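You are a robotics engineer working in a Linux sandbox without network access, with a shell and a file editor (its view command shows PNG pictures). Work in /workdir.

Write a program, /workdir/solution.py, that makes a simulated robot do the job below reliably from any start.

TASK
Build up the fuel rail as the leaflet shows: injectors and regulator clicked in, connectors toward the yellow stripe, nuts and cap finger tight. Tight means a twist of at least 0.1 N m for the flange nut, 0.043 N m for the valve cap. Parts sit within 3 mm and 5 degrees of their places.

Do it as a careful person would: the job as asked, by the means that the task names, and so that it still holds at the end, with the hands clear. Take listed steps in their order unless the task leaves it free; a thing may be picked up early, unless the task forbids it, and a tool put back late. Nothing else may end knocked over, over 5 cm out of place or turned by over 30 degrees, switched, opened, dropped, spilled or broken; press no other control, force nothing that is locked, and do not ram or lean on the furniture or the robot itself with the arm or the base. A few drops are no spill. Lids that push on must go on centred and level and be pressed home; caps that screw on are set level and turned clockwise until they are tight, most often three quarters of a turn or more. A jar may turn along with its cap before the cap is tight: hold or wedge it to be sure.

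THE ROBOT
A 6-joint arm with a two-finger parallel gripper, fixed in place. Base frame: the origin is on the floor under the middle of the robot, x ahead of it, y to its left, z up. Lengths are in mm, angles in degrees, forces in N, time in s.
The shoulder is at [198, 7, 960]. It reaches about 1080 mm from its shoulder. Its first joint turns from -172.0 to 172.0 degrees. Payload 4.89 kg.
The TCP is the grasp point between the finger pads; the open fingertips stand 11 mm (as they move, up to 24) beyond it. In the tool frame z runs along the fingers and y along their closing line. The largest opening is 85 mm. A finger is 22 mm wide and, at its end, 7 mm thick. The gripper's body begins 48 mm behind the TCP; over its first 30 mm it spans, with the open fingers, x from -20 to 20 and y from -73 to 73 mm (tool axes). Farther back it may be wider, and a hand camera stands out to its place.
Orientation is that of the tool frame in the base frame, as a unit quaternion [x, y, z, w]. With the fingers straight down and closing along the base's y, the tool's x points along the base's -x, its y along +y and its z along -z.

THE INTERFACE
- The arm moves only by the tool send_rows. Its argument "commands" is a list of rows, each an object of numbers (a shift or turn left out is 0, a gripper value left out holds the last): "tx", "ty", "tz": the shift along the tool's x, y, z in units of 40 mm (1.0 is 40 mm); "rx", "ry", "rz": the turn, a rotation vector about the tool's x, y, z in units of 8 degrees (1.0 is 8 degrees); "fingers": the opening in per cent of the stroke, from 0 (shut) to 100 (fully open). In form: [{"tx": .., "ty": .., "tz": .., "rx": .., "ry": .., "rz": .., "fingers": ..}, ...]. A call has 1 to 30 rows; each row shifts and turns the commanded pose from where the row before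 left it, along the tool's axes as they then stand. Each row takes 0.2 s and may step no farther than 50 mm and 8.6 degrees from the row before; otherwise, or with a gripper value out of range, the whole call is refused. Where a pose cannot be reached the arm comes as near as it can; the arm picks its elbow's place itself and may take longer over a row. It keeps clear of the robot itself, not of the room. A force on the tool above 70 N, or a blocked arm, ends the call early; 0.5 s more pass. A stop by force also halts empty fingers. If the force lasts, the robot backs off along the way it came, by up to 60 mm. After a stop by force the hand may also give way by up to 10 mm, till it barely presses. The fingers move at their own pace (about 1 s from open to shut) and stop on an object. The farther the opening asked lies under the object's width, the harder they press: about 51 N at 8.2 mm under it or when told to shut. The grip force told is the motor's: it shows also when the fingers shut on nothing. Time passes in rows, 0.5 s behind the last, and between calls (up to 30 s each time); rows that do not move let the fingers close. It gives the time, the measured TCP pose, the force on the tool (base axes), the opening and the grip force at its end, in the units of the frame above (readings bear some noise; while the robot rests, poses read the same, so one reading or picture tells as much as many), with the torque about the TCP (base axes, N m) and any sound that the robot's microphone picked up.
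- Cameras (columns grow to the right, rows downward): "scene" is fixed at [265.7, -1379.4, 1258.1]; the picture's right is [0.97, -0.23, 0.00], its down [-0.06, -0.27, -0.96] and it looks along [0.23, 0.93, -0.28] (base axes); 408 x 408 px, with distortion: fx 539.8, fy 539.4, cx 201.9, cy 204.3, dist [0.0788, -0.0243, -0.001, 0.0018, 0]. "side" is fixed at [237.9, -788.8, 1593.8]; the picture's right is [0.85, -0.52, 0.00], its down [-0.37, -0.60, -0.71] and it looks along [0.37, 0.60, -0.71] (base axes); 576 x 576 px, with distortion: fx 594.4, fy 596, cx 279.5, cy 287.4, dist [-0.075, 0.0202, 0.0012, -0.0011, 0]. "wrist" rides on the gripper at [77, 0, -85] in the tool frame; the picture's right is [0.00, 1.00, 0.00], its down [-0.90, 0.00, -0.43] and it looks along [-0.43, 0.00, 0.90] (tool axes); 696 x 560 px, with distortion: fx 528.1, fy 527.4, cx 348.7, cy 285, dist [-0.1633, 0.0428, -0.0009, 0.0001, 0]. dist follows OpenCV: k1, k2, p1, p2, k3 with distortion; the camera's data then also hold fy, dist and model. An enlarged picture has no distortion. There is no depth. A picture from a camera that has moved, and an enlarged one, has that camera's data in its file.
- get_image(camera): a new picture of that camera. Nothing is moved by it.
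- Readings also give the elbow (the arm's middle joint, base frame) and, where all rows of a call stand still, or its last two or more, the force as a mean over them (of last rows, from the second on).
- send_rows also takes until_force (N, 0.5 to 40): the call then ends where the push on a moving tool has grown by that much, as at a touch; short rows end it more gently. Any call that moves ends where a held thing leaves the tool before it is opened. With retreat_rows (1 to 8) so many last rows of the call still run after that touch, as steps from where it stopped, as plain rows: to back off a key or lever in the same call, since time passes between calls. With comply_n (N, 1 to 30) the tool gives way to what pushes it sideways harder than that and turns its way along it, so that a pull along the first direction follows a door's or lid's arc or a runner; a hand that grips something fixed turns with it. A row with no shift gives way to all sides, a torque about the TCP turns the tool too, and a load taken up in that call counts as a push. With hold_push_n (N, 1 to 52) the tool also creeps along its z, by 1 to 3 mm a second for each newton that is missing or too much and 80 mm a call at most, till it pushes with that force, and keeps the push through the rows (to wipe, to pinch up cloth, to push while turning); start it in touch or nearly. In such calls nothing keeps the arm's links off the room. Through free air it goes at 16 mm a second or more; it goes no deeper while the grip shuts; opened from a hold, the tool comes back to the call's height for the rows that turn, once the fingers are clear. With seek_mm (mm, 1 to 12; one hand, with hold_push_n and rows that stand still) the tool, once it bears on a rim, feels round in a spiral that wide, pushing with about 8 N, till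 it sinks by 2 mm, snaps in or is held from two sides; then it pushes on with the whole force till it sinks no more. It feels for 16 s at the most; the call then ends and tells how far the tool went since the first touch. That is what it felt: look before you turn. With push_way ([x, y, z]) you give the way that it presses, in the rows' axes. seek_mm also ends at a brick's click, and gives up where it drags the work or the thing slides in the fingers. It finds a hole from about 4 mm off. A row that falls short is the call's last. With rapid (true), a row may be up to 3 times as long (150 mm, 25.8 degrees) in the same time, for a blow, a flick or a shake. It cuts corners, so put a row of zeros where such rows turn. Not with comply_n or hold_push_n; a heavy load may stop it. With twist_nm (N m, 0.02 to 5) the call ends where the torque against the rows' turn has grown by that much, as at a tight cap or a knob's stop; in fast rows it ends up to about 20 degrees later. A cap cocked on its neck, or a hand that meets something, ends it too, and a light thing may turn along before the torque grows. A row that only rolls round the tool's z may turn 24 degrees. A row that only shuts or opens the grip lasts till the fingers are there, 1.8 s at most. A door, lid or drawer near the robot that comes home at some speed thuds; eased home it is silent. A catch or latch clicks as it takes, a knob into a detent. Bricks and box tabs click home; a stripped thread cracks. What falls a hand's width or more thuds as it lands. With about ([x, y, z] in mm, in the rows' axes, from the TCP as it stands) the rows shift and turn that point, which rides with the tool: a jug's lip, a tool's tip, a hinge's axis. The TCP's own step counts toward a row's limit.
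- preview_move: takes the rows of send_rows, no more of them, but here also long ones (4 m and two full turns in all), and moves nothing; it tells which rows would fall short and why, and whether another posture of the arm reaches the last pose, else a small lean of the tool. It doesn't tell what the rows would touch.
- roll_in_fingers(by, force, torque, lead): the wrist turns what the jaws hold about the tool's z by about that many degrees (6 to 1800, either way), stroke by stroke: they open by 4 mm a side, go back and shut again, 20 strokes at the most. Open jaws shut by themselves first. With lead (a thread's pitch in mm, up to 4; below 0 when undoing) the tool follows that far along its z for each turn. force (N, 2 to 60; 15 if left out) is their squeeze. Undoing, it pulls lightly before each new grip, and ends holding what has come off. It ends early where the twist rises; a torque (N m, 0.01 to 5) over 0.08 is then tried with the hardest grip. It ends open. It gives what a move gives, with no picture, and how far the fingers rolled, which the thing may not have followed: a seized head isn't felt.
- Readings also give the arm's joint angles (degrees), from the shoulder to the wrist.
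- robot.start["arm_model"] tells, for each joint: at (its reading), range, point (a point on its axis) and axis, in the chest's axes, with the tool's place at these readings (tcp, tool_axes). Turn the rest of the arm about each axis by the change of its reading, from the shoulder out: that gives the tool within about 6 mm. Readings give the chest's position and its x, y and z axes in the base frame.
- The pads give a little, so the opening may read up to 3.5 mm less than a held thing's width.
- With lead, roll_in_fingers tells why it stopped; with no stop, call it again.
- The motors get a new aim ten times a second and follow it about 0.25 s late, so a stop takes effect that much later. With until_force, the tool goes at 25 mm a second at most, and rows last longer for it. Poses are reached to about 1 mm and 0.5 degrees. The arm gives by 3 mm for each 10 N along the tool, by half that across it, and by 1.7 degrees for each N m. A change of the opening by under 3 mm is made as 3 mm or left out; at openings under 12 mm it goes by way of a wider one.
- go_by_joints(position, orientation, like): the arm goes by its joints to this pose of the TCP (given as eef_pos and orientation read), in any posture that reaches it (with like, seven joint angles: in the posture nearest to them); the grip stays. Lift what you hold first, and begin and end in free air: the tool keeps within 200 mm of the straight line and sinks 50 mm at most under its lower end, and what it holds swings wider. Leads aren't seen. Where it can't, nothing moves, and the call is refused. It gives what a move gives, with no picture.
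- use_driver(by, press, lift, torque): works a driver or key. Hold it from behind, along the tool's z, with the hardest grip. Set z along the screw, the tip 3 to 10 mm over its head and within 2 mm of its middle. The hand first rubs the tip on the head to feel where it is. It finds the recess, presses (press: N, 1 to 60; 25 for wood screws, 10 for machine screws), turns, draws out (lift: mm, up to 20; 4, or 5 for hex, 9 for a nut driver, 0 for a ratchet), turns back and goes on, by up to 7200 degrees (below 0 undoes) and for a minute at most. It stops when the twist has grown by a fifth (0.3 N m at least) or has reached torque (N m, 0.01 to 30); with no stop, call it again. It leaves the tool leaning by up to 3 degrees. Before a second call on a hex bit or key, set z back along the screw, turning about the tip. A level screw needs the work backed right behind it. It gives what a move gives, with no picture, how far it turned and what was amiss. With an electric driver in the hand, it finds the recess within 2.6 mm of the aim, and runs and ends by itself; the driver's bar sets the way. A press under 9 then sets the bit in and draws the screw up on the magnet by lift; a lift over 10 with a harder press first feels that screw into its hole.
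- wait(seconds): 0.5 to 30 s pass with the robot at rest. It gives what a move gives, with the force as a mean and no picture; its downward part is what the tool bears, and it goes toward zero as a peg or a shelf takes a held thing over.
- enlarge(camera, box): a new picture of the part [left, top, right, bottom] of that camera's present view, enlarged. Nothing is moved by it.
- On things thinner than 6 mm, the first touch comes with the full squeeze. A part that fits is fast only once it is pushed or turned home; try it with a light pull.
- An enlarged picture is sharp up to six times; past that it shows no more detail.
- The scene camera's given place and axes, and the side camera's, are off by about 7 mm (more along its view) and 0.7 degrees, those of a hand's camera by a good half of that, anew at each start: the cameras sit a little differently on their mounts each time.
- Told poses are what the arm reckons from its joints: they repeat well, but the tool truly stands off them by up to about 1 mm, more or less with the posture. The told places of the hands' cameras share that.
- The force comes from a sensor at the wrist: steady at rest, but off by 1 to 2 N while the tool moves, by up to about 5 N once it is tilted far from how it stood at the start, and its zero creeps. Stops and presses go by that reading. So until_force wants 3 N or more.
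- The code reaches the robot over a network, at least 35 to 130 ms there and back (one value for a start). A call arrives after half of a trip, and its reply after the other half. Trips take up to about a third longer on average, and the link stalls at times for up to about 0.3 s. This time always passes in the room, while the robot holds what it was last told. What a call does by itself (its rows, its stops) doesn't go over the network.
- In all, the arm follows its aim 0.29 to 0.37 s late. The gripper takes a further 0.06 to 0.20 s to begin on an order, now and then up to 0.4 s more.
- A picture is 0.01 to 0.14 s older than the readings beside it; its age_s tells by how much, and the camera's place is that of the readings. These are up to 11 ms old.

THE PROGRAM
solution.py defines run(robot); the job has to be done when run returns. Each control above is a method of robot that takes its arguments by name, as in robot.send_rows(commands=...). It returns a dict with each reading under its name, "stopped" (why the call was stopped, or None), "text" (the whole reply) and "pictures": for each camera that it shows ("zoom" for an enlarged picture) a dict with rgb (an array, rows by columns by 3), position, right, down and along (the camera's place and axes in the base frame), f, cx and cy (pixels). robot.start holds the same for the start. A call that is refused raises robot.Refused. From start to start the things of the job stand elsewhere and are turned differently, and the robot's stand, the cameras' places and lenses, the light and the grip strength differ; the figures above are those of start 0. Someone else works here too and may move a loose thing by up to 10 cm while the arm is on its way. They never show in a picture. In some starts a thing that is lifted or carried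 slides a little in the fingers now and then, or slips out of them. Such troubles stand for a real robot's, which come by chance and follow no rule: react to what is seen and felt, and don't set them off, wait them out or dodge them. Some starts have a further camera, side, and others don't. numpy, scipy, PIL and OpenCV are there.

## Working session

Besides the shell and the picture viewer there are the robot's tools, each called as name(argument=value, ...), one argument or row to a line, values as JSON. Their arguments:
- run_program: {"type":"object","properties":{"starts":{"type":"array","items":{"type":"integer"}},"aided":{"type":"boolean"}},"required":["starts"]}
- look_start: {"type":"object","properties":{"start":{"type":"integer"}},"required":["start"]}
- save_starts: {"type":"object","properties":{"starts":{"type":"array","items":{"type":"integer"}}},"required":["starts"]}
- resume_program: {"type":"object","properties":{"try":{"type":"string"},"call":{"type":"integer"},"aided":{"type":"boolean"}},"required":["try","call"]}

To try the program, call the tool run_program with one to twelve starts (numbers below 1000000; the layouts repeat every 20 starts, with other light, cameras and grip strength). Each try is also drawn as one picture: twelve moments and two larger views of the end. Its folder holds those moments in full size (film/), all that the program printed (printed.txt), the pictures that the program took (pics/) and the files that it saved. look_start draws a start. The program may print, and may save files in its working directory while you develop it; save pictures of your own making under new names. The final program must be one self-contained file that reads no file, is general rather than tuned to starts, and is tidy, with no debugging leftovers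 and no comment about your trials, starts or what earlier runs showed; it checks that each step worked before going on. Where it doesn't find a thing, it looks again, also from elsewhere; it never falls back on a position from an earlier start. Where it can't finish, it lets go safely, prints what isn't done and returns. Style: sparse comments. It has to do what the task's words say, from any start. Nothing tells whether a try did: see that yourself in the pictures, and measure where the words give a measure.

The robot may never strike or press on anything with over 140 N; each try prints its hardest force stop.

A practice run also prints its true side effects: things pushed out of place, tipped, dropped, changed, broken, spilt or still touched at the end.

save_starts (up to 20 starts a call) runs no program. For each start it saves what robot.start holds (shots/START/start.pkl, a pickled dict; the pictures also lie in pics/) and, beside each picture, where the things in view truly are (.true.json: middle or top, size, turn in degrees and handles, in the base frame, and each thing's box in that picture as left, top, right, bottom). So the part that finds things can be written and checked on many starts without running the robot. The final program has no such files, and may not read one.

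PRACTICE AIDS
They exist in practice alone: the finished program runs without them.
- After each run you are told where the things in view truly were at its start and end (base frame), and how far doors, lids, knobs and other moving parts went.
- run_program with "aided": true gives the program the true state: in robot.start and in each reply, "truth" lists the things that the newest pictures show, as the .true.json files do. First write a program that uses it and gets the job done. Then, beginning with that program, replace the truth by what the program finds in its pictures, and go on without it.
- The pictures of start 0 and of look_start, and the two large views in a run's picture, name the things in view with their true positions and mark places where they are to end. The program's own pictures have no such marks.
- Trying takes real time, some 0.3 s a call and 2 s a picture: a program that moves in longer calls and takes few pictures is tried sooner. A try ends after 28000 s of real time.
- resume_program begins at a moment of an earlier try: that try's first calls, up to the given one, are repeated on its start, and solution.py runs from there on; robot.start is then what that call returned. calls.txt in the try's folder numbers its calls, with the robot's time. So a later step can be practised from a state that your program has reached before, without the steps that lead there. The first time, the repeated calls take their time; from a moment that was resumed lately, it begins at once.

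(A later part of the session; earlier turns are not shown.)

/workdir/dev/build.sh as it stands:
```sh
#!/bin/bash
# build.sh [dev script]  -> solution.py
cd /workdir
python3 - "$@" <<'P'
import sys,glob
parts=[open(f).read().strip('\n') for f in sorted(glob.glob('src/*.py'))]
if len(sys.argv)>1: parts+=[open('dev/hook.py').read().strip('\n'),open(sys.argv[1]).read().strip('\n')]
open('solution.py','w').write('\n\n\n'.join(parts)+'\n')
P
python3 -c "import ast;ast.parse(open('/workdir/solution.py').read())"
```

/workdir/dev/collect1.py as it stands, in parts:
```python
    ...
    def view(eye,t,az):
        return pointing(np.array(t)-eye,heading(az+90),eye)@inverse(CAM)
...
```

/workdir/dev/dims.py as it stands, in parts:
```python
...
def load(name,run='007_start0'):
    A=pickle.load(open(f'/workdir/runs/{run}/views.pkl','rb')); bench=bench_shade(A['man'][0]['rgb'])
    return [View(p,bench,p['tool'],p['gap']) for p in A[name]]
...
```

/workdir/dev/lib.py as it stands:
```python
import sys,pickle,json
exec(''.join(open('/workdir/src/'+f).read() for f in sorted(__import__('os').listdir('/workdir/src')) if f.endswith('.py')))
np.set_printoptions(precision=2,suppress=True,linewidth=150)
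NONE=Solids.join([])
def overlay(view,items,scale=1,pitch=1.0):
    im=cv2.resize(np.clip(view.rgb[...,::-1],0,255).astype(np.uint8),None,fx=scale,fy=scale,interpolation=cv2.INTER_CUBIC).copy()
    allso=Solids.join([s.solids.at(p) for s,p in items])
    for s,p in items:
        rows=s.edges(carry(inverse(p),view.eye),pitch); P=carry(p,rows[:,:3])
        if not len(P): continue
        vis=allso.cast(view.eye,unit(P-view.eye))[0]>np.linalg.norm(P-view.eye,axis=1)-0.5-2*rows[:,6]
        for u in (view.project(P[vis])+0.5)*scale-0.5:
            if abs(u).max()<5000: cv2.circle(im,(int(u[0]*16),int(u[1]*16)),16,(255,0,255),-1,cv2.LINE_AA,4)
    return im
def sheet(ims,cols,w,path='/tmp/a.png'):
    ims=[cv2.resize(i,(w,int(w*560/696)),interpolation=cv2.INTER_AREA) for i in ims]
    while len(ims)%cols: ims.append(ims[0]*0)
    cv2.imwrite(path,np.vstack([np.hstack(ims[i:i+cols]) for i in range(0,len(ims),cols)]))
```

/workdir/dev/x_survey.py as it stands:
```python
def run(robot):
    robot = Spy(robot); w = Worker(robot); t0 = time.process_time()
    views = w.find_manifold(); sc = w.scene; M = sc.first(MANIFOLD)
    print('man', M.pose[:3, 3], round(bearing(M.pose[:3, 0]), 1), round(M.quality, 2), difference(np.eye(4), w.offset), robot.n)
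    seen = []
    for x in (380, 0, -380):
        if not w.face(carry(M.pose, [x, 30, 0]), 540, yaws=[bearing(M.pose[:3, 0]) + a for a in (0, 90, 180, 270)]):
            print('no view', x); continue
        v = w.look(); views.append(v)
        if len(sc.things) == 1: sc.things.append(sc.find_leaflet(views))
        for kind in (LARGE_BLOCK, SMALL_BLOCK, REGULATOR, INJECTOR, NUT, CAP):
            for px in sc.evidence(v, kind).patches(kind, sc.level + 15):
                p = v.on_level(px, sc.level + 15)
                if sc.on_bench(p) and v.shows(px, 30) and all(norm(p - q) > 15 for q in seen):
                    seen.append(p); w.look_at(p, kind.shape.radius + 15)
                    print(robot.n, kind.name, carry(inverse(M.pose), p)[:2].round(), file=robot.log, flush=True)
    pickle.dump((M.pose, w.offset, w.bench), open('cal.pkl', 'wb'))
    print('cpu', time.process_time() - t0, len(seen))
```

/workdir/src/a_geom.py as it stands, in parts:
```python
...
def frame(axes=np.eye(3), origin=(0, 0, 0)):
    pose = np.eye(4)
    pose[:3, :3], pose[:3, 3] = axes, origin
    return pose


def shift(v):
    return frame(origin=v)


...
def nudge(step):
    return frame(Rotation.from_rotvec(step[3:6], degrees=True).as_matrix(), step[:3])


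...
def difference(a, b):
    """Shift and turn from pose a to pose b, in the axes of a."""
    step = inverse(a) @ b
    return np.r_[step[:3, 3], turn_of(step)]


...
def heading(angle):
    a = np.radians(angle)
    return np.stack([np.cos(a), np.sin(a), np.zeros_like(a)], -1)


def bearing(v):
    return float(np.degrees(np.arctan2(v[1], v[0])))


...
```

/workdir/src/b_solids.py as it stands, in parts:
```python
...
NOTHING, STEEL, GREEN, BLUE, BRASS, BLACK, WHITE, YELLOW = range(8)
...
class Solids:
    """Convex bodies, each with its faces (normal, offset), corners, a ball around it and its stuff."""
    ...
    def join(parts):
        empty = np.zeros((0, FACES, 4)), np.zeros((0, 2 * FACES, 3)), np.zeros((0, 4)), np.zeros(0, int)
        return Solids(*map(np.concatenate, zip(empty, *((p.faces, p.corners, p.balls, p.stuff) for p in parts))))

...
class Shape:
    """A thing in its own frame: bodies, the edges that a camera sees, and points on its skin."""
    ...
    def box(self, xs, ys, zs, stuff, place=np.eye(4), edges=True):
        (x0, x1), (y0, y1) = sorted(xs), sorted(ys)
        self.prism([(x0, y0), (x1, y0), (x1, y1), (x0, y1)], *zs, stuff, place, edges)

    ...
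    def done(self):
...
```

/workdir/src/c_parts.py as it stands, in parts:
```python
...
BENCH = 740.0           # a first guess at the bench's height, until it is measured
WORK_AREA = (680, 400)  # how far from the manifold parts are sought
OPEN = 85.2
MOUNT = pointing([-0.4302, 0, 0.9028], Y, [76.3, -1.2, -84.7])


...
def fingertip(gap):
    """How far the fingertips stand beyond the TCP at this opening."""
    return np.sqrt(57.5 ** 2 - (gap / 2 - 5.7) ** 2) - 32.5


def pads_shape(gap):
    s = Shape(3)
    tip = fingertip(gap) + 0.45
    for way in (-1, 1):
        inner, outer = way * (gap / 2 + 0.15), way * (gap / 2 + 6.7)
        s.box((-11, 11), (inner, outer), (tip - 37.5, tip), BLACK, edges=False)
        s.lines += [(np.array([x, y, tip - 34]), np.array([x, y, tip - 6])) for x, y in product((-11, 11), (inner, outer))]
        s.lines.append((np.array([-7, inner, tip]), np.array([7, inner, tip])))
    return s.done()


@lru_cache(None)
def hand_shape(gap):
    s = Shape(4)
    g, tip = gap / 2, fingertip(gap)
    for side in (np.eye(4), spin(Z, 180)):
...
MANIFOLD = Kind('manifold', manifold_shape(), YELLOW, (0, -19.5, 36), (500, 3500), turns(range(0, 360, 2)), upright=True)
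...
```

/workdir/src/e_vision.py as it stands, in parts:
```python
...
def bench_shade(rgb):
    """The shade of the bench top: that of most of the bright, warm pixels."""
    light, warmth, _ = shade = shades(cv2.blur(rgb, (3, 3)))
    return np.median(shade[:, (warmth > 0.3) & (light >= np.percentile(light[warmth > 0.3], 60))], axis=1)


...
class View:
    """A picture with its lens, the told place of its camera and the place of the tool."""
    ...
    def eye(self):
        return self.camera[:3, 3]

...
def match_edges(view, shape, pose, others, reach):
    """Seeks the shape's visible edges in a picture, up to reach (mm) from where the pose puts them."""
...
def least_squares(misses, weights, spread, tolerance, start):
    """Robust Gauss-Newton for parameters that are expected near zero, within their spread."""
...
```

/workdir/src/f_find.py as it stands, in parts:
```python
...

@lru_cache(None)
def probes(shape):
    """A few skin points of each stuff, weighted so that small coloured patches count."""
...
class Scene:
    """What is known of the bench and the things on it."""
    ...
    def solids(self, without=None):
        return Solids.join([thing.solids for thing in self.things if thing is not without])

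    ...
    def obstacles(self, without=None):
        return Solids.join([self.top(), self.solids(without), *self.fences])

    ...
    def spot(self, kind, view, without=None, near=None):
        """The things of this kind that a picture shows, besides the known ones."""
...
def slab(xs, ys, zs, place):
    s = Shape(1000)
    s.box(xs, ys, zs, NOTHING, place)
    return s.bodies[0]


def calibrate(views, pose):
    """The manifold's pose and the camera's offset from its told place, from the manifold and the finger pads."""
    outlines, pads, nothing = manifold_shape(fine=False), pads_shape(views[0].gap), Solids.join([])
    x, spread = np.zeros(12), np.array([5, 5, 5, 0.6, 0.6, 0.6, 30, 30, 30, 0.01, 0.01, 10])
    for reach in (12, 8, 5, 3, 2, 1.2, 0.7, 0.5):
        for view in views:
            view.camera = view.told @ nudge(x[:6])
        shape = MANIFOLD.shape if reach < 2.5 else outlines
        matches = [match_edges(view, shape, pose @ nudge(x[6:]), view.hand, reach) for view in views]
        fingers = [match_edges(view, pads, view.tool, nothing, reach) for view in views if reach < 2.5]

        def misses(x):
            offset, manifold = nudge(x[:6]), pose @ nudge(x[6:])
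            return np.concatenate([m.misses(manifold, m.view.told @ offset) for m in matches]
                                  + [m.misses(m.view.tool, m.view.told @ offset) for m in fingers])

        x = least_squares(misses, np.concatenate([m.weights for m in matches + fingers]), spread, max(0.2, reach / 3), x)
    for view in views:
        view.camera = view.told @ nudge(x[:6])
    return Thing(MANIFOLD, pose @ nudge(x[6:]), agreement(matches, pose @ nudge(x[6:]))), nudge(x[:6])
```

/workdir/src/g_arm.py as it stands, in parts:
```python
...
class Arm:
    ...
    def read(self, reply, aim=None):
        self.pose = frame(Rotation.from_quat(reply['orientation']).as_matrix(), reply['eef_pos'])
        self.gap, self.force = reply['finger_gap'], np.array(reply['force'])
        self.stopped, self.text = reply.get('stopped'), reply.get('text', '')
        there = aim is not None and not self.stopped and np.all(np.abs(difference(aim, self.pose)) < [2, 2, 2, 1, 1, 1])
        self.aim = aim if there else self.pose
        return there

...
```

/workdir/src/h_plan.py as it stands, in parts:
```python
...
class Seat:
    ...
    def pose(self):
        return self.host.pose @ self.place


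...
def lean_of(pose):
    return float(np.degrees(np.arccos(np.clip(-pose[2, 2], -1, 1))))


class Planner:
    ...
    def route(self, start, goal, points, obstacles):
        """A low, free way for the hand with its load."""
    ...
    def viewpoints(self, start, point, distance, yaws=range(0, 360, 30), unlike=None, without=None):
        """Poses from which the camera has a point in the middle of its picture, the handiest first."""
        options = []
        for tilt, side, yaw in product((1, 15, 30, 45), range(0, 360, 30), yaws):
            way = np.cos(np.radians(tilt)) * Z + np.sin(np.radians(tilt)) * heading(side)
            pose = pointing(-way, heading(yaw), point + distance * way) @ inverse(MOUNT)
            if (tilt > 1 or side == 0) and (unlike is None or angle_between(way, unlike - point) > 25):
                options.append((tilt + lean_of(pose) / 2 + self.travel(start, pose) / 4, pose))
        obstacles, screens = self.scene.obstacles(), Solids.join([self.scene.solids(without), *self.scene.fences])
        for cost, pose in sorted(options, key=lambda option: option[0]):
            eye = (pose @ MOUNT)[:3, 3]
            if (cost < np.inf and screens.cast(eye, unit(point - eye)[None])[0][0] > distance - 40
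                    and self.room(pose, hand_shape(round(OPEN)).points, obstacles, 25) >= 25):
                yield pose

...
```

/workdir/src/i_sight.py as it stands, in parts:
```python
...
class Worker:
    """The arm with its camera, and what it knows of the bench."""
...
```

run_program(
  starts=[0,4],
  aided=true,
)

```text
start 0: the program crashed; ended at 0 s after 0 calls; force stops 0; side effects: none; picture: runs/008_start0/film.png
truly, at the start (base frame, mm): fuel rail middle [582.0, 102.0, 763.0], turned -11.0 degrees; green injector middle [664.0, 11.0, 753.0], turned 86.0 degrees; green injector middle [506.0, -239.0, 749.0], turned -16.0 degrees; green injector middle [812.0, 228.0, 749.0], turned 16.0 degrees; green injector middle [499.0, -116.0, 749.0], turned -40.0 degrees; flange nut middle [729.0, -248.0, 745.0], turned 107.0 degrees; flange nut middle [752.0, -479.0, 745.0], turned 52.0 degrees; pressure regulator middle [610.0, -404.0, 759.0], turned 149.0 degrees; valve cap middle [792.0, -400.0, 748.0], turned -31.0 degrees
truly, at the end (base frame, mm): fuel rail middle [582.0, 102.0, 763.0], turned -11.0 degrees; green injector middle [664.0, 11.0, 753.0], turned 86.0 degrees; green injector middle [506.0, -239.0, 749.0], turned -16.0 degrees; green injector middle [812.0, 228.0, 749.0], turned 16.0 degrees; green injector middle [499.0, -116.0, 749.0], turned -40.0 degrees; flange nut middle [729.0, -248.0, 745.0], turned 107.0 degrees; flange nut middle [752.0, -479.0, 745.0], turned 52.0 degrees; pressure regulator middle [610.0, -404.0, 759.0], turned 149.0 degrees; valve cap middle [792.0, -400.0, 748.0], turned -31.0 degrees
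Traceback (most recent call last):
  File "solution.py", line 1250, in run
    views = w.find_manifold(); sc = w.scene; M = sc.first(MANIFOLD)
  File "solution.py", line 1220, in find_manifold
    raise Trouble('the manifold is not to be seen')
<run_path>.Trouble: the manifold is not to be seen

start 4: the program crashed; ended at 0 s after 0 calls; force stops 0; side effects: none; picture: runs/008_start4/film.png
truly, at the start (base frame, mm): fuel rail middle [741.0, 84.0, 763.0], turned -164.0 degrees; green injector middle [645.0, 201.0, 749.0], turned 66.0 degrees; green injector middle [677.0, 288.0, 749.0], turned 11.0 degrees; green injector middle [748.0, 348.0, 749.0], turned 107.0 degrees; green injector middle [974.0, 136.0, 749.0], turned -20.0 degrees; flange nut middle [590.0, -113.0, 745.0], turned -78.0 degrees; flange nut middle [679.0, -477.0, 745.0], turned 26.0 degrees; pressure regulator middle [600.0, -230.0, 758.0], turned -21.0 degrees; valve cap middle [932.0, -455.0, 748.0], turned -60.0 degrees
truly, at the end (base frame, mm): fuel rail middle [741.0, 84.0, 763.0], turned -164.0 degrees; green injector middle [645.0, 201.0, 749.0], turned 66.0 degrees; green injector middle [677.0, 288.0, 749.0], turned 11.0 degrees; green injector middle [748.0, 348.0, 749.0], turned 107.0 degrees; green injector middle [974.0, 136.0, 749.0], turned -20.0 degrees; flange nut middle [590.0, -113.0, 745.0], turned -78.0 degrees; flange nut middle [679.0, -477.0, 745.0], turned 26.0 degrees; pressure regulator middle [600.0, -230.0, 758.0], turned -21.0 degrees; valve cap middle [932.0, -455.0, 748.0], turned -60.0 degrees
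Traceback (most recent call last):
  File "solution.py", line 1250, in run
    views = w.find_manifold(); sc = w.scene; M = sc.first(MANIFOLD)
  File "solution.py", line 1220, in find_manifold
    raise Trouble('the manifold is not to be seen')
<run_path>.Trouble: the manifold is not to be seen
```

```bash
cd /workdir && python3 - <<'E'
import re
p='src/h_plan.py'; s=open(p).read()
s=s.replace("obstacles, screens = self.scene.obstacles(), Solids.join([self.scene.solids(without), *self.scene.fences])","obstacles, screens = self.scene.obstacles(), self.scene.solids(without)")
open(p,'w').write(s)
E
cat > /tmp/p.py <<'E'
import time
exec(open('/workdir/dev/lib.py').read())
class R:
    def __init__(s,n): s.start=pickle.load(open(f'/workdir/shots/{n}/start.pkl','rb'))
for n in (0,4,7,12):
    w=Worker(R(n)); base=w.planner.kinematics.base
    w.scene.fences=[slab((-3000, 3000), (-3000, 3000), (0, min(300, w.arm.pose[2, 3] - BENCH - 40)), shift(BENCH * Z))]
    t0=time.time(); side=-25
    P=next(w.planner.viewpoints(w.arm.aim,base*[1,1,0]+480*heading(side)+BENCH*Z,600,yaws=[side+90]))
    print(n,w.arm.pose[:3,3],P[:3,3],lean_of(P),time.time()-t0)
    r=w.planner.route(w.arm.aim,P,hand_shape(85).points,w.scene.obstacles()); print(len(r),time.time()-t0)
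E
python3 /tmp/p.py; dev/build.sh dev/x_survey.py
```

```text
0 [ 216.5 -438.8 1066.4] [ 396.87 -215.19 1221.78] 13.219652307404253 0.013698816299438477
9 0.03638577461242676
4 [ 488.   379.6 1102.4] [ 533.5  -215.48 1230.12] 26.388106394302365 0.011785507202148438
17 0.04776906967163086
7 [ 560.5    9.1 1043.6] [ 460.58 -105.1  1220.78] 15.375338639799907 0.012511014938354492
6 0.027062416076660156
12 [ 456.8 -438.9 1051.5] [ 397.17 -215.19 1221.78] 13.219652307404253 0.011741161346435547
8 0.03289651870727539
```

run_program(
  starts=[0,4],
  aided=true,
)

```text
start 0: the program ran to its end; ended at 24 s after 28 calls; force stops 0; side effects: none; picture: runs/009_start0/film.png
truly, at the start (base frame, mm): fuel rail middle [582.0, 102.0, 763.0], turned -11.0 degrees; green injector middle [664.0, 11.0, 753.0], turned 86.0 degrees; green injector middle [506.0, -239.0, 749.0], turned -16.0 degrees; green injector middle [812.0, 228.0, 749.0], turned 16.0 degrees; green injector middle [499.0, -116.0, 749.0], turned -40.0 degrees; flange nut middle [729.0, -248.0, 745.0], turned 107.0 degrees; flange nut middle [752.0, -479.0, 745.0], turned 52.0 degrees; pressure regulator middle [610.0, -404.0, 759.0], turned 149.0 degrees; valve cap middle [792.0, -400.0, 748.0], turned -31.0 degrees
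truly, at the end (base frame, mm): fuel rail middle [582.0, 102.0, 763.0], turned -11.0 degrees; green injector middle [664.0, 11.0, 753.0], turned 86.0 degrees; green injector middle [506.0, -239.0, 749.0], turned -16.0 degrees; green injector middle [812.0, 228.0, 749.0], turned 16.0 degrees; green injector middle [499.0, -116.0, 749.0], turned -40.0 degrees; flange nut middle [729.0, -248.0, 745.0], turned 107.0 degrees; flange nut middle [752.0, -479.0, 745.0], turned 52.0 degrees; pressure regulator middle [610.0, -404.0, 759.0], turned 149.0 degrees; valve cap middle [792.0, -400.0, 748.0], turned -31.0 degrees
man [ 610.32 -171.13  741.53] -90.0 0.69 [-4.3  -0.95  3.13  0.19  0.04 -0.43] 8
cpu 2.4329275 14

start 4: the program ran to its end; ended at 25 s after 29 calls; force stops 0; side effects: none; picture: runs/009_start4/film.png
truly, at the start (base frame, mm): fuel rail middle [741.0, 84.0, 763.0], turned -164.0 degrees; green injector middle [645.0, 201.0, 749.0], turned 66.0 degrees; green injector middle [677.0, 288.0, 749.0], turned 11.0 degrees; green injector middle [748.0, 348.0, 749.0], turned 107.0 degrees; green injector middle [974.0, 136.0, 749.0], turned -20.0 degrees; flange nut middle [590.0, -113.0, 745.0], turned -78.0 degrees; flange nut middle [679.0, -477.0, 745.0], turned 26.0 degrees; pressure regulator middle [600.0, -230.0, 758.0], turned -21.0 degrees; valve cap middle [932.0, -455.0, 748.0], turned -60.0 degrees
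truly, at the end (base frame, mm): fuel rail middle [741.0, 84.0, 763.0], turned -164.0 degrees; green injector middle [645.0, 201.0, 749.0], turned 66.0 degrees; green injector middle [677.0, 288.0, 749.0], turned 11.0 degrees; green injector middle [748.0, 348.0, 749.0], turned 107.0 degrees; green injector middle [974.0, 136.0, 749.0], turned -20.0 degrees; flange nut middle [590.0, -113.0, 745.0], turned -78.0 degrees; flange nut middle [679.0, -477.0, 745.0], turned 26.0 degrees; pressure regulator middle [600.0, -230.0, 758.0], turned -21.0 degrees; valve cap middle [932.0, -455.0, 748.0], turned -60.0 degrees
man [ 758.55 -119.95  738.16] -90.2 0.69 [ 1.55 -4.86  6.65 -0.38 -0.    0.02] 8
cpu 2.2602912799999997 15
```

```bash
cd /workdir && cat >> dev/lib.py <<'E'
def shots(run):
    """call number -> picture dict (with tool, gap)"""
    from PIL import Image; import glob
    S=pickle.load(open(f'/workdir/runs/{run}/shots.pkl','rb'))
    for n,p in S.items():
        f=glob.glob(f'/workdir/runs/{run}/pics/{n:03d}_*.png'); p['file']=f[0] if f else None
        p['tool']=frame(Rotation.from_quat(p['orientation']).as_matrix(),p['eef_pos']); p['zoom']='dist' not in p
    return S
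def view_of(p,bench=None,offset=np.eye(4)):
    from PIL import Image
    rgb=np.asarray(Image.open(p['file']).convert('RGB'))
    return View(dict(p,rgb=rgb),bench_shade(rgb) if bench is None else bench,offset,p['tool'],p['gap'])
E
cut -c1-220 runs/009_start0/log.txt | head -24; python3 - <<'E'
exec(open('/workdir/dev/lib.py').read())
S=shots('009_start0'); M,off,bench=pickle.load(open('runs/009_start0/cal.pkl','rb'))
for n in list(S)[3:9]:
    p=S[n]; v=view_of(p,bench); print(n,p['rgb'].shape if 'rgb' in p else v.size,p['f'],p['cx'],p['cy'],difference(p['tool']@MOUNT,v.told))
ims=[]
for n in (4,6,8):
    v=view_of(S[n],bench,off); ims.append(overlay(v,[(MANIFOLD.shape,M),(pads_shape(v.gap),v.tool)],pitch=4))
sheet(ims,3,660)
E
```

```text
1 3.2 send_rows {'commands': 12} -> [459.4, -112.2, 1220.8] F [0.4, -0.3, -0.2] T [0.04, 0.05, 0.0] gap 85.2 0.1  | joints allow a turn about the tool's z of: [200.0, -140.0]
2 get_image {'camera': 'wrist'}
3 5.2 send_rows {'commands': 5} -> [552.2, -20.2, 1125.4] F [0.2, -0.3, 0.3] T [0.03, 0.03, 0.01] gap 85.2 0.0  | joints allow a turn about the tool's z of: [180.0, -170.0]
4 get_image {'camera': 'wrist'}
5 8.7 send_rows {'commands': 14} -> [611.3, -194.5, 1130.8] F [0.6, 0.9, 0.3] T [-0.13, 0.13, 0.04] gap 85.2 0.0  | joints allow a turn about the tool's z of: [110.0, -230.0]
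6 get_image {'camera': 'wrist'}
7 12.3 send_rows {'commands': 14} -> [586.8, -305.0, 1130.8] F [-0.2, 0.8, 0.4] T [-0.09, 0.0, -0.06] gap 85.2 0.0  | joints allow a turn about the tool's z of: [20.0, -320.0]
8 get_image {'camera': 'wrist'}
9 15.2 send_rows {'commands': 8} -> [615.4, -552.6, 1172.1] F [-0.1, 0.8, 0.5] T [-0.1, 0.06, -0.05] gap 85.2 0.0  | joints allow a turn about the tool's z of: [50.0, -290.0]
10 get_image {'camera': 'wrist'}
11 enlarge {'camera': 'wrist', 'box': [160, 197, 332, 335]}
11 regulator block [271.  50.]
12 enlarge {'camera': 'wrist', 'box': [150, 269, 266, 362]}
12 regulator [233.   0.]
13 enlarge {'camera': 'wrist', 'box': [6, 367, 123, 461]}
13 injector [  74. -107.]
14 enlarge {'camera': 'wrist', 'box': [227, 130, 343, 224]}
14 flange nut [310. 139.]
15 enlarge {'camera': 'wrist', 'box': [13, 154, 129, 247]}
15 flange nut [ 85. 117.]
16 enlarge {'camera': 'wrist', 'box': [150, 90, 266, 184]}
16 valve cap [232. 180.]
17 20.0 send_rows {'commands': 14} -> [648.6, -203.0, 1172.2] F [0.6, 0.2, 0.0] T [-0.04, 0.11, 0.05] gap 85.2 0.0  | joints allow a turn about the tool's z of: [120.0, -220.0]
18 get_image {'camera': 'wrist'}Traceback (most recent call last):
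    fp.seek(0)
    ^^^^^^^
AttributeError: 'NoneType' object has no attribute 'seek'

During handling of the above exception, another exception occurred:

Traceback (most recent call last):
  File "<stdin>", line 4, in <module>
  File "<string>", line 29, in view_of
AttributeError: 'NoneType' object has no attribute 'read'
```

View /tmp/a.png

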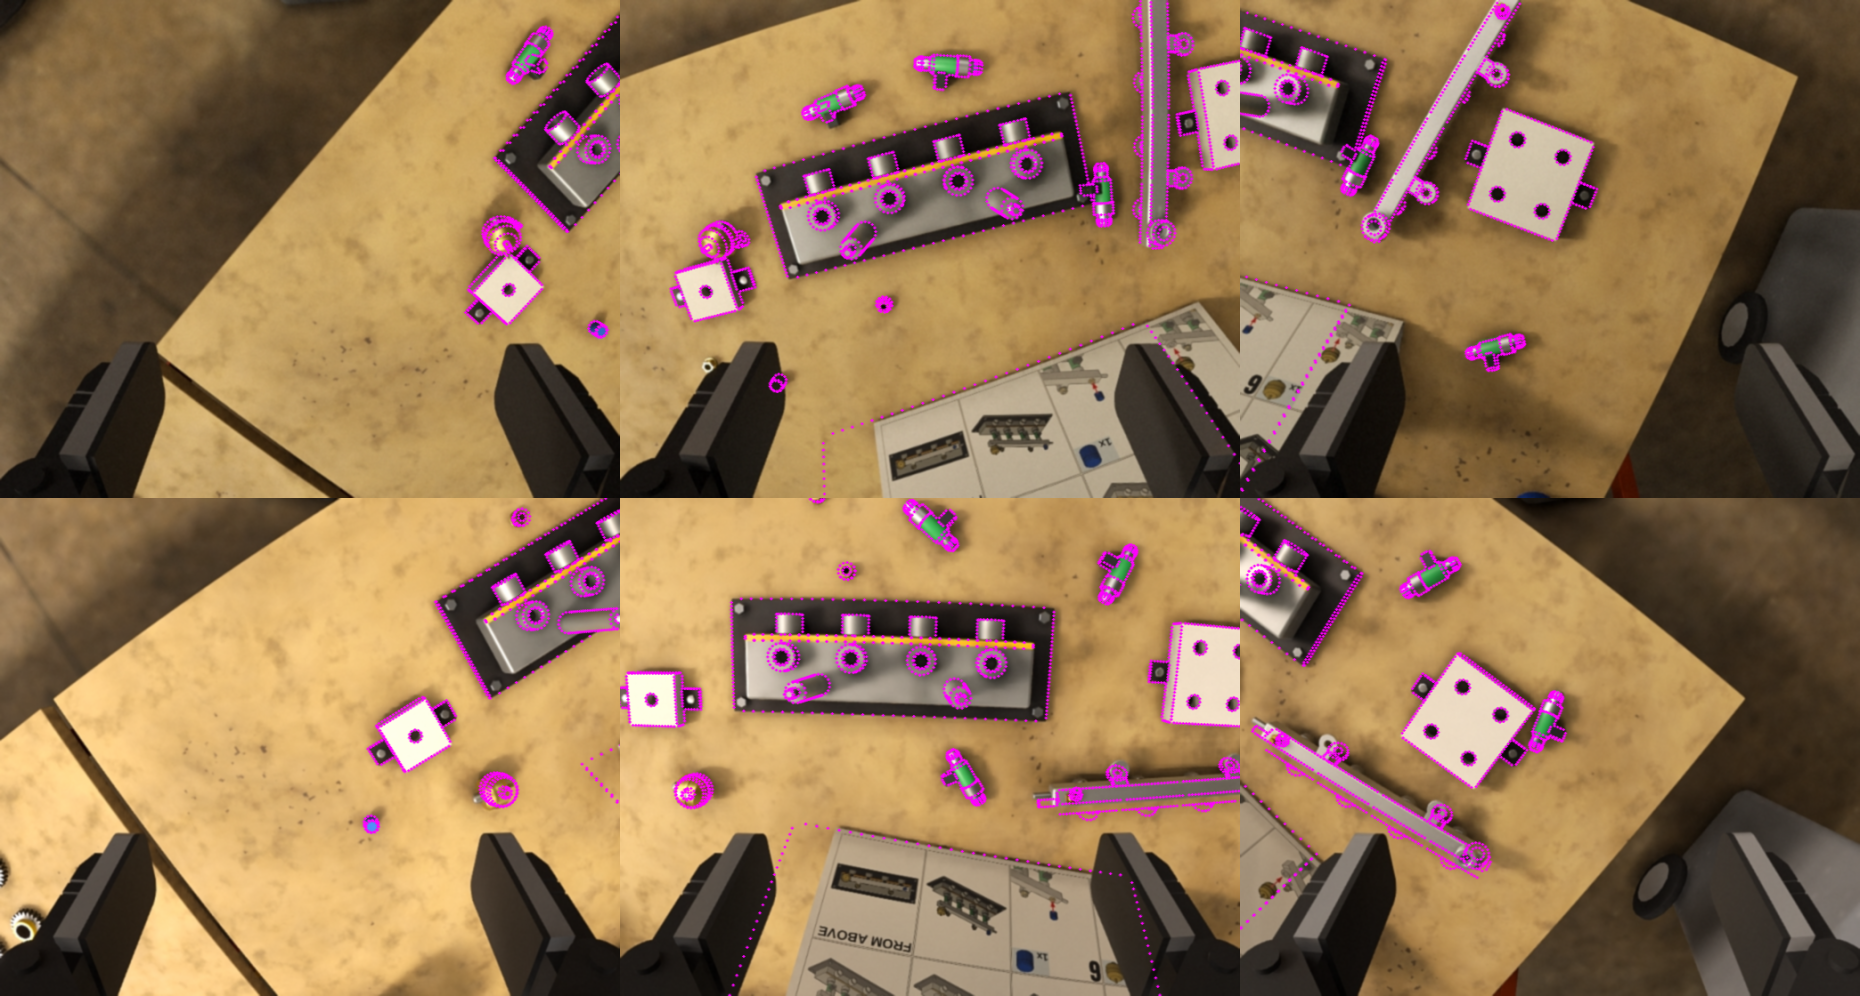

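```bash
cd /workdir && ls runs/009_start0 runs/009_start0/pics; df -h /workdir | tail -1; du -sh runs
```

```text
runs/009_start0:
cal.pkl
calls.txt
film
film.png
log.txt
pics
printed.txt
shots.pkl
solution.py

runs/009_start0/pics:
000_scene.json
000_scene.png
000_side.json
000_side.png
000_wrist.json
000_wrist.png
002_wrist.json
002_wrist.png
005_wrist.json
005_wrist.png
007_wrist.json
007_wrist.png
010_wrist.json
010_wrist.png
012_wrist.json
012_wrist.png
013_zoom.json
013_zoom.png
014_zoom.json
014_zoom.png
015_zoom.json
015_zoom.png
016_zoom.json
016_zoom.png
017_zoom.json
017_zoom.png
018_zoom.json
018_zoom.png
021_wrist.json
021_wrist.png
022_zoom.json
022_zoom.png
023_zoom.json
023_zoom.png
024_zoom.json
024_zoom.png
026_wrist.json
026_wrist.png
027_zoom.json
027_zoom.png
028_zoom.json
028_zoom.png
029_zoom.json
029_zoom.png
030_zoom.json
030_zoom.png
031_zoom.json
031_zoom.png
/dev/vda        252G  1.8G   80G   3% /
332M	runs
```

```bash
cd /workdir && python3 - <<'E'
p='dev/lib.py'; s=open(p).read()
s=s.replace("""    for n,p in S.items():
        f=glob.glob(f'/workdir/runs/{run}/pics/{n:03d}_*.png'); p['file']=f[0] if f else None
""","""    F=[f for f in sorted(glob.glob(f'/workdir/runs/{run}/pics/*.png')) if '/000_' not in f]
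    for (n,p),f in zip(S.items(),F[len(F)-len(S):]):
        p['file']=f
""")
open(p,'w').write(s)
E
python3 - <<'E'
exec(open('/workdir/dev/lib.py').read())
S=shots('009_start0'); M,off,bench=pickle.load(open('runs/009_start0/cal.pkl','rb'))
for n in list(S)[3:9]:
    p=S[n]; v=view_of(p,bench); print(n,v.size,p['f'],p['cx'],p['cy'],difference(p['tool']@MOUNT,v.told))
ims=[]
for n in (4,6,8):
    v=view_of(S[n],bench,off); ims.append(overlay(v,[(MANIFOLD.shape,M),(pads_shape(v.gap),v.tool)],pitch=4))
sheet(ims,3,600)
E
```

```text
8 [696 560] 528.1 348.7 285.0 [-0.19 -0.05  0.13  0.05  0.07 -0.04]
10 [696 560] 528.1 348.7 285.0 [-0.11 -0.21  0.22 -0.03  0.15  0.01]
11 [696 562] 2077.9 761.7 357.7 [-0.31 -0.31  0.12 -0.03  0.17  0.02]
12 [696 562] 3032.5 1172.9 100.1 [-0.31 -0.31  0.12 -0.03  0.17  0.02]
13 [696 562] 2588.9 1841.9 -402.3 [-0.31 -0.31  0.12 -0.02  0.17  0.02]
14 [696 562] 3043.6 723.1 914.5 [-0.31 -0.31  0.12 -0.03  0.17  0.02]
```

View /tmp/a.png

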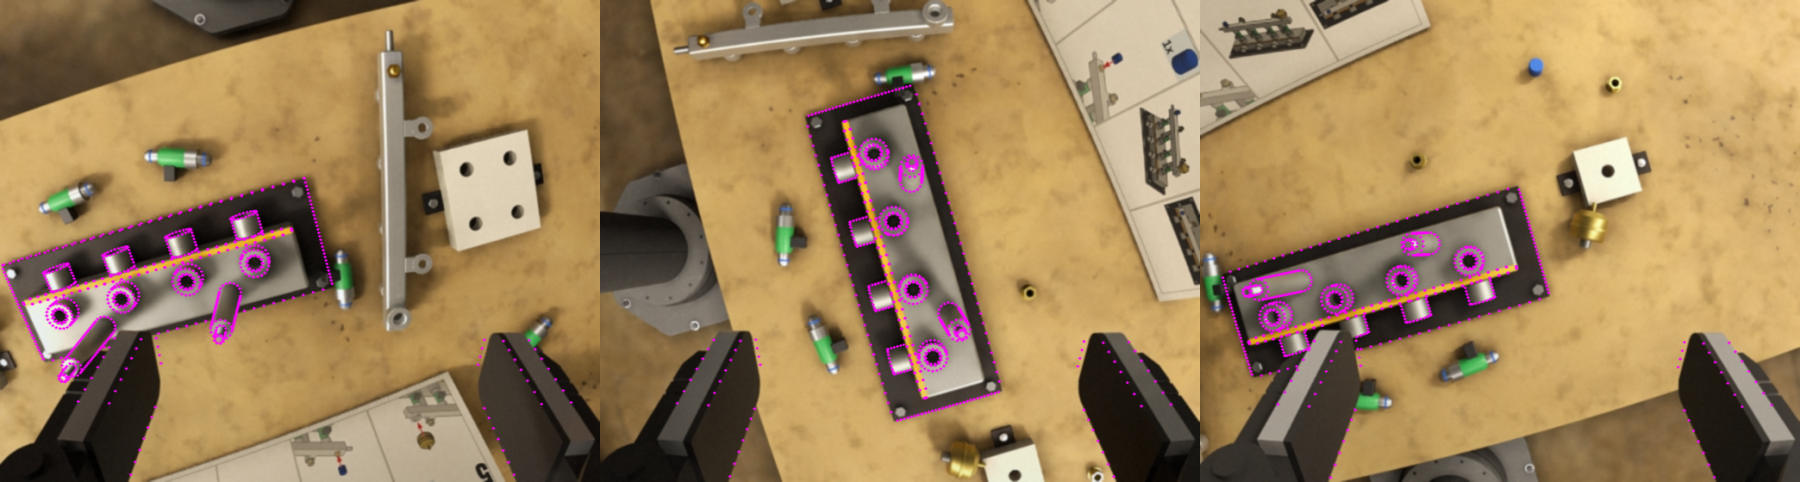

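```bash
cd /workdir && python3 - <<'E'
exec(open('/workdir/dev/lib.py').read())
S=shots('009_start0'); M,off,bench=pickle.load(open('runs/009_start0/cal.pkl','rb'))
off2=nudge(np.array([-4.4,-2,5.3,0.14,0.09,-0.46]))
ims=[]
for n in (6,10):
    v=view_of(S[n],bench,off2); im=overlay(v,[(pads_shape(v.gap),v.tool)],scale=3,pitch=1.5)
    ims+=[im[360*3:,0:250*3],im[360*3:,-250*3:]]
cv2.imwrite('/tmp/a.png',np.vstack([np.hstack(ims[:2]),np.hstack(ims[2:])]))
E
```

```text
(no output)
```

View /tmp/a.png

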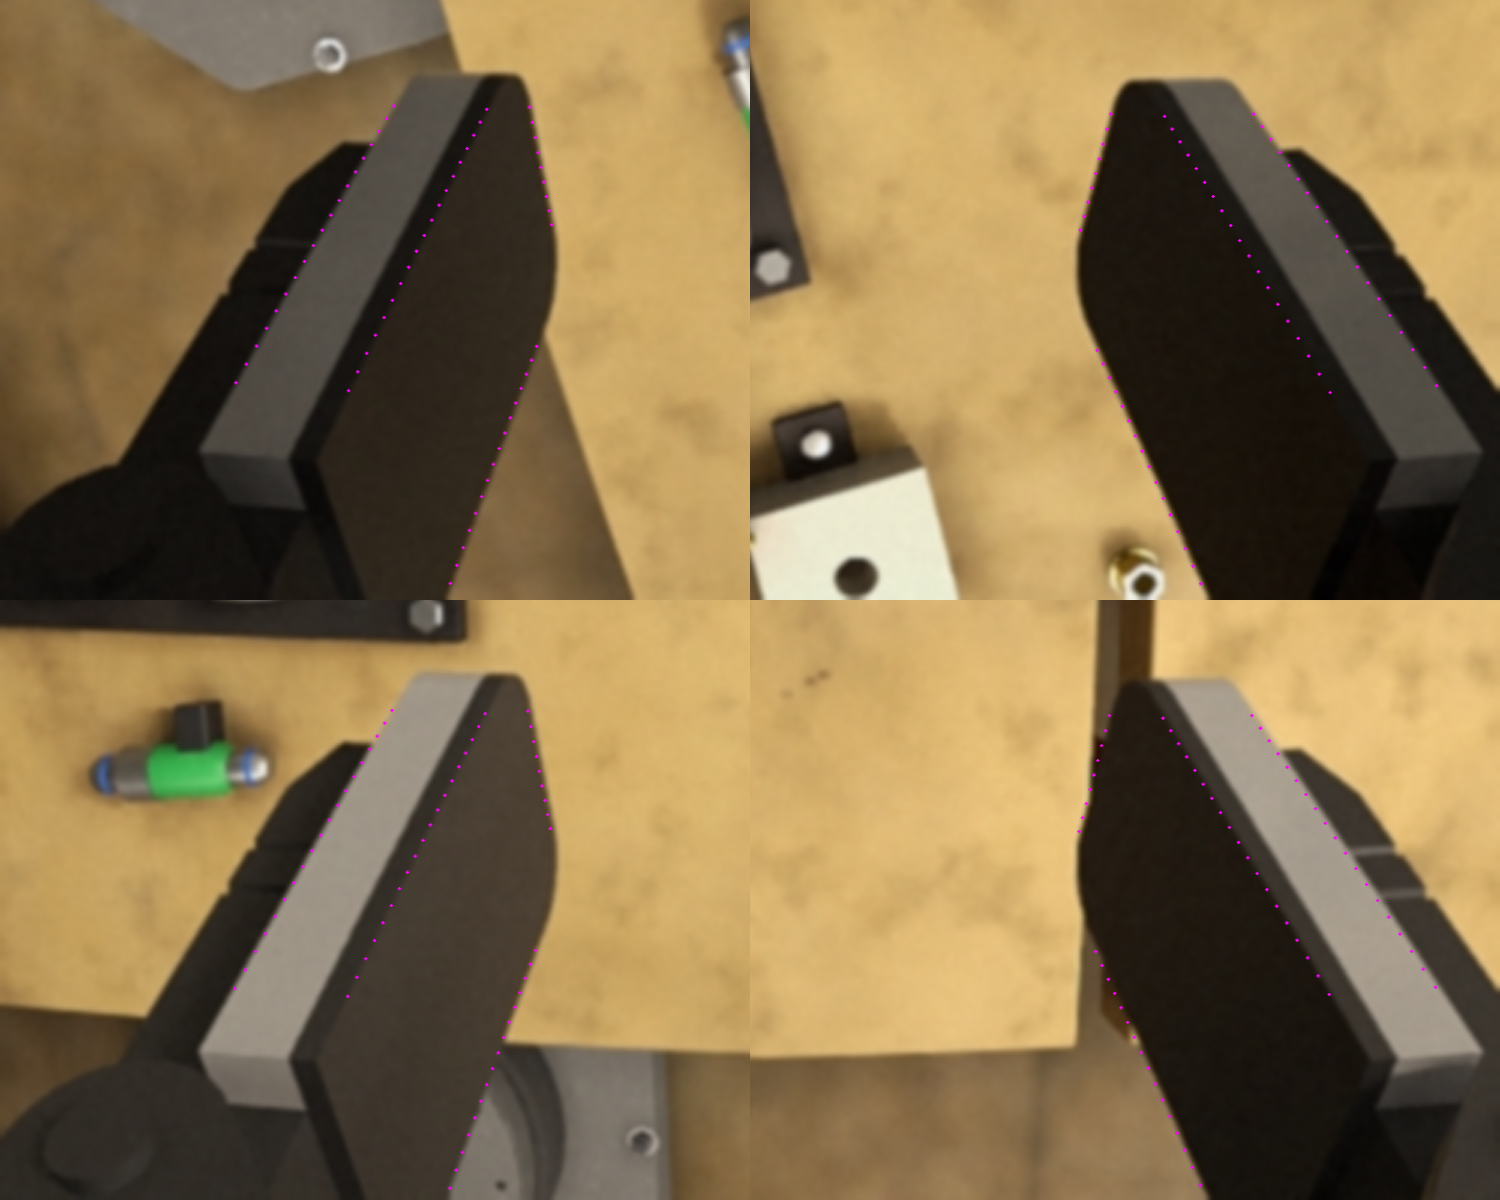

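```bash
cd /workdir && python3 - <<'E'
p='src/c_parts.py'; s=open(p).read()
a=s.index('def pads_shape'); b=s.index('@lru_cache(None)\ndef hand_shape')
s=s[:a]+'''def pads_shape(gap):
    s = Shape(3)
    tip = fingertip(gap) + 0.45
    for way in (-1, 1):
        inner, back, outer = way * (gap / 2 + np.array([0.15, 1.5, 6.6]))
        s.box((-11, 11), (inner, back), (tip - 37.5, tip), BLACK, edges=False)
        s.box((-11, 11), (back, outer), (tip - 37.5, tip - 3), STEEL, edges=False)
        s.lines += np.array([[(-11, inner, tip - 34), (-11, inner, tip - 6)], [(-7, inner, tip), (7, inner, tip)],
                             [(11, outer, tip - 34), (11, outer, tip - 6)]]).tolist()
        s.lines.append([(TIPX, back, tip), (TIPX, outer, tip)])
    s.lines = list(np.array(s.lines))
    return s.done()


'''+s[b:]
s=s.replace('OPEN = 85.2\n','OPEN = 85.2\nTIPX = 9.0\n')
open(p,'w').write(s)
p='src/f_find.py'; s=open(p).read()
s=s.replace("fingers = [match_edges(view, pads, view.tool, nothing, reach) for view in views if reach < 2.5]","fingers = [match_edges(view, pads, view.tool, nothing, min(reach, 5)) for view in views]")
s=s.replace("        x = least_squares(misses, np.concatenate([m.weights for m in matches + fingers]), spread, max(0.2, reach / 3), x)",
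"        weights = np.concatenate([m.weights for m in matches] + [6 * m.weights for m in fingers])\n        x = least_squares(misses, weights, spread, max(0.2, reach / 3), x)")
open(p,'w').write(s)
E
cat > /tmp/c.py <<'E'
exec(open('/workdir/dev/lib.py').read())
S=shots('009_start0'); M,off,bench=pickle.load(open('runs/009_start0/cal.pkl','rb'))
off2=nudge(np.array([-4.3,-1.95,5.25,0.14,0.09,-0.46]))
for TIPX in (8,8.5,9,9.5,10):
    v=view_of(S[10],bench,off2); m=match_edges(v,pads_shape(v.gap),v.tool,NONE,1.5); k=np.abs(m.points[:,0]-TIPX)<1e-6
    print(TIPX,m.misses(v.tool)[k],m.weights[k])
for x in (-11,11):
  for sg in (-1,1):
    k=(np.abs(m.points[:,0]-x)<1e-6)&(m.points[:,1]*sg>0); print(x,sg,np.median((m.misses(v.tool)*np.sign(m.normals[:,0]))[k]),m.weights[k].mean())
E
python3 /tmp/c.py
```

```text
8 [] []
8.5 [] []
9 [ 0.27  0.16  0.16  0.15 -0.27 -0.3  -0.17 -0.18] [0.5 0.5 0.5 0.5 1.  0.5 0.5 0.5]
9.5 [ 0.63  0.54  0.53  0.51 -0.66 -0.65 -0.54 -0.55] [0.5 0.5 0.5 0.5 0.5 0.5 0.5 0.5]
10 [ 1.01  0.96 -1.16 -1.06 -1.03 -1.03 -1.04 -1.   -0.92 -0.93] [1.  0.5 0.5 0.5 0.5 1.  0.5 0.5 0.5 0.5]
-11 -1 -0.15689736797634976 0.845574216012476
-11 1 -0.28640725030993514 1.0
11 -1 0.07927083883845358 0.5
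11 1 -0.43973065124897515 0.4995935418910643
```

```bash
cd /workdir && python3 - <<'E'
p='src/c_parts.py'; s=open(p).read()
a=s.index('        s.box((-11, 11), (back, outer)'); b=s.index('    return s.done()\n\n\n@lru_cache(None)\ndef hand_shape')
s=s[:a]+'''        s.box((-11, 11), (back, outer), (tip - 37.5, tip - 4), STEEL, edges=False)
        s.lines += list(np.array([[(-11, inner, tip - 34), (-11, inner, tip - 6)], [(-7, inner, tip), (7, inner, tip)],
                                  [(11, outer, tip - 34), (11, outer, tip - 6)], [(8.75, back, tip), (8.75, outer, tip)]]))
'''+s[b:]
s=s.replace('TIPX = 9.0\n','')
open(p,'w').write(s)
E
cat > /tmp/c.py <<'E'
exec(open('/workdir/dev/lib.py').read())
for r in ('009_start0','009_start4'):
    S=shots(r); M,off,bench=pickle.load(open(f'runs/{r}/cal.pkl','rb'))
    V=[view_of(S[n],bench) for n in (4,6,8)]
    man,off=calibrate(V,M@shift([4,-3,0])); print(r,round(man.quality,2),man.pose[:3,3],difference(np.eye(4),off))
for s in range(10):
    A=pickle.load(open(f'runs/006_start{s}/views.pkl','rb')); bench=bench_shade(A[0]['rgb'])
    V=[View(p,bench,np.eye(4),p['tool'],OPEN) for p in A]
    m=Scene().spot(MANIFOLD,V[0]); man,off=calibrate(V,m[0].pose); print(s,round(m[0].quality,2),round(man.quality,2),man.pose[:3,3],round(bearing(man.pose[:3,0]),2),difference(np.eye(4),off))
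E
python3 /tmp/c.py
```

```text
009_start0 0.66 [ 610.56 -170.88  739.24] [-4.39 -1.9   5.4   0.12  0.06 -0.45]
009_start4 0.69 [ 758.58 -119.91  737.97] [ 2.01 -6.14  6.96 -0.51 -0.05 -0.03]
0 0.45 0.72 [ 609.7  -170.34  739.93] -89.98 [-4.52 -1.87  5.55  0.16  0.08 -0.45]
1 0.69 0.76 [610.05 -19.85 738.82] -90.02 [ 0.57 -1.8  -0.03 -0.26 -0.02 -0.  ]
2 0.71 0.73 [ 560.07 -119.26  739.05] -89.92 [ 0.18  0.65  2.28 -0.12 -0.35  0.19]
3 0.48 0.75 [ 416.66 -446.06  738.74] -135.08 [ 4.51  2.78 -6.39  0.23 -0.03  0.14]
4 0.18 0.24 [756.59 -70.01 737.79] -89.91 [ 1.72 -5.33  6.4  -0.19  0.   -0.27]
5 0.66 0.72 [ 559.74 -121.11  739.4 ] -90.18 [ 1.41 -1.65 -2.5  -0.09  0.26 -0.05]
6 0.61 0.7 [ 609.86 -170.3   739.56] -90.0 [-3.15 -2.32 -0.99  0.13 -0.22 -0.1 ]
7 0.52 0.74 [659.34  79.1  739.1 ] -90.06 [-0.23  1.9  -5.69  0.39  0.16  0.2 ]
8 0.6 0.71 [609.44 -71.59 738.75] -90.07 [-0.77 -1.7   3.47  0.06  0.18  0.05]
9 0.58 0.63 [ 658.86 -169.62  739.59] -89.99 [-0.43  4.16  3.91 -0.01 -0.51  0.56]
```

```bash
cd /workdir && sed -i "s/^    print('man', /    print('man', file=robot.log, flush=True); 0 and print(/; s/^    print('cpu'.*//" dev/x_survey.py && dev/build.sh dev/x_survey.py
```

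```text
(no output)
```

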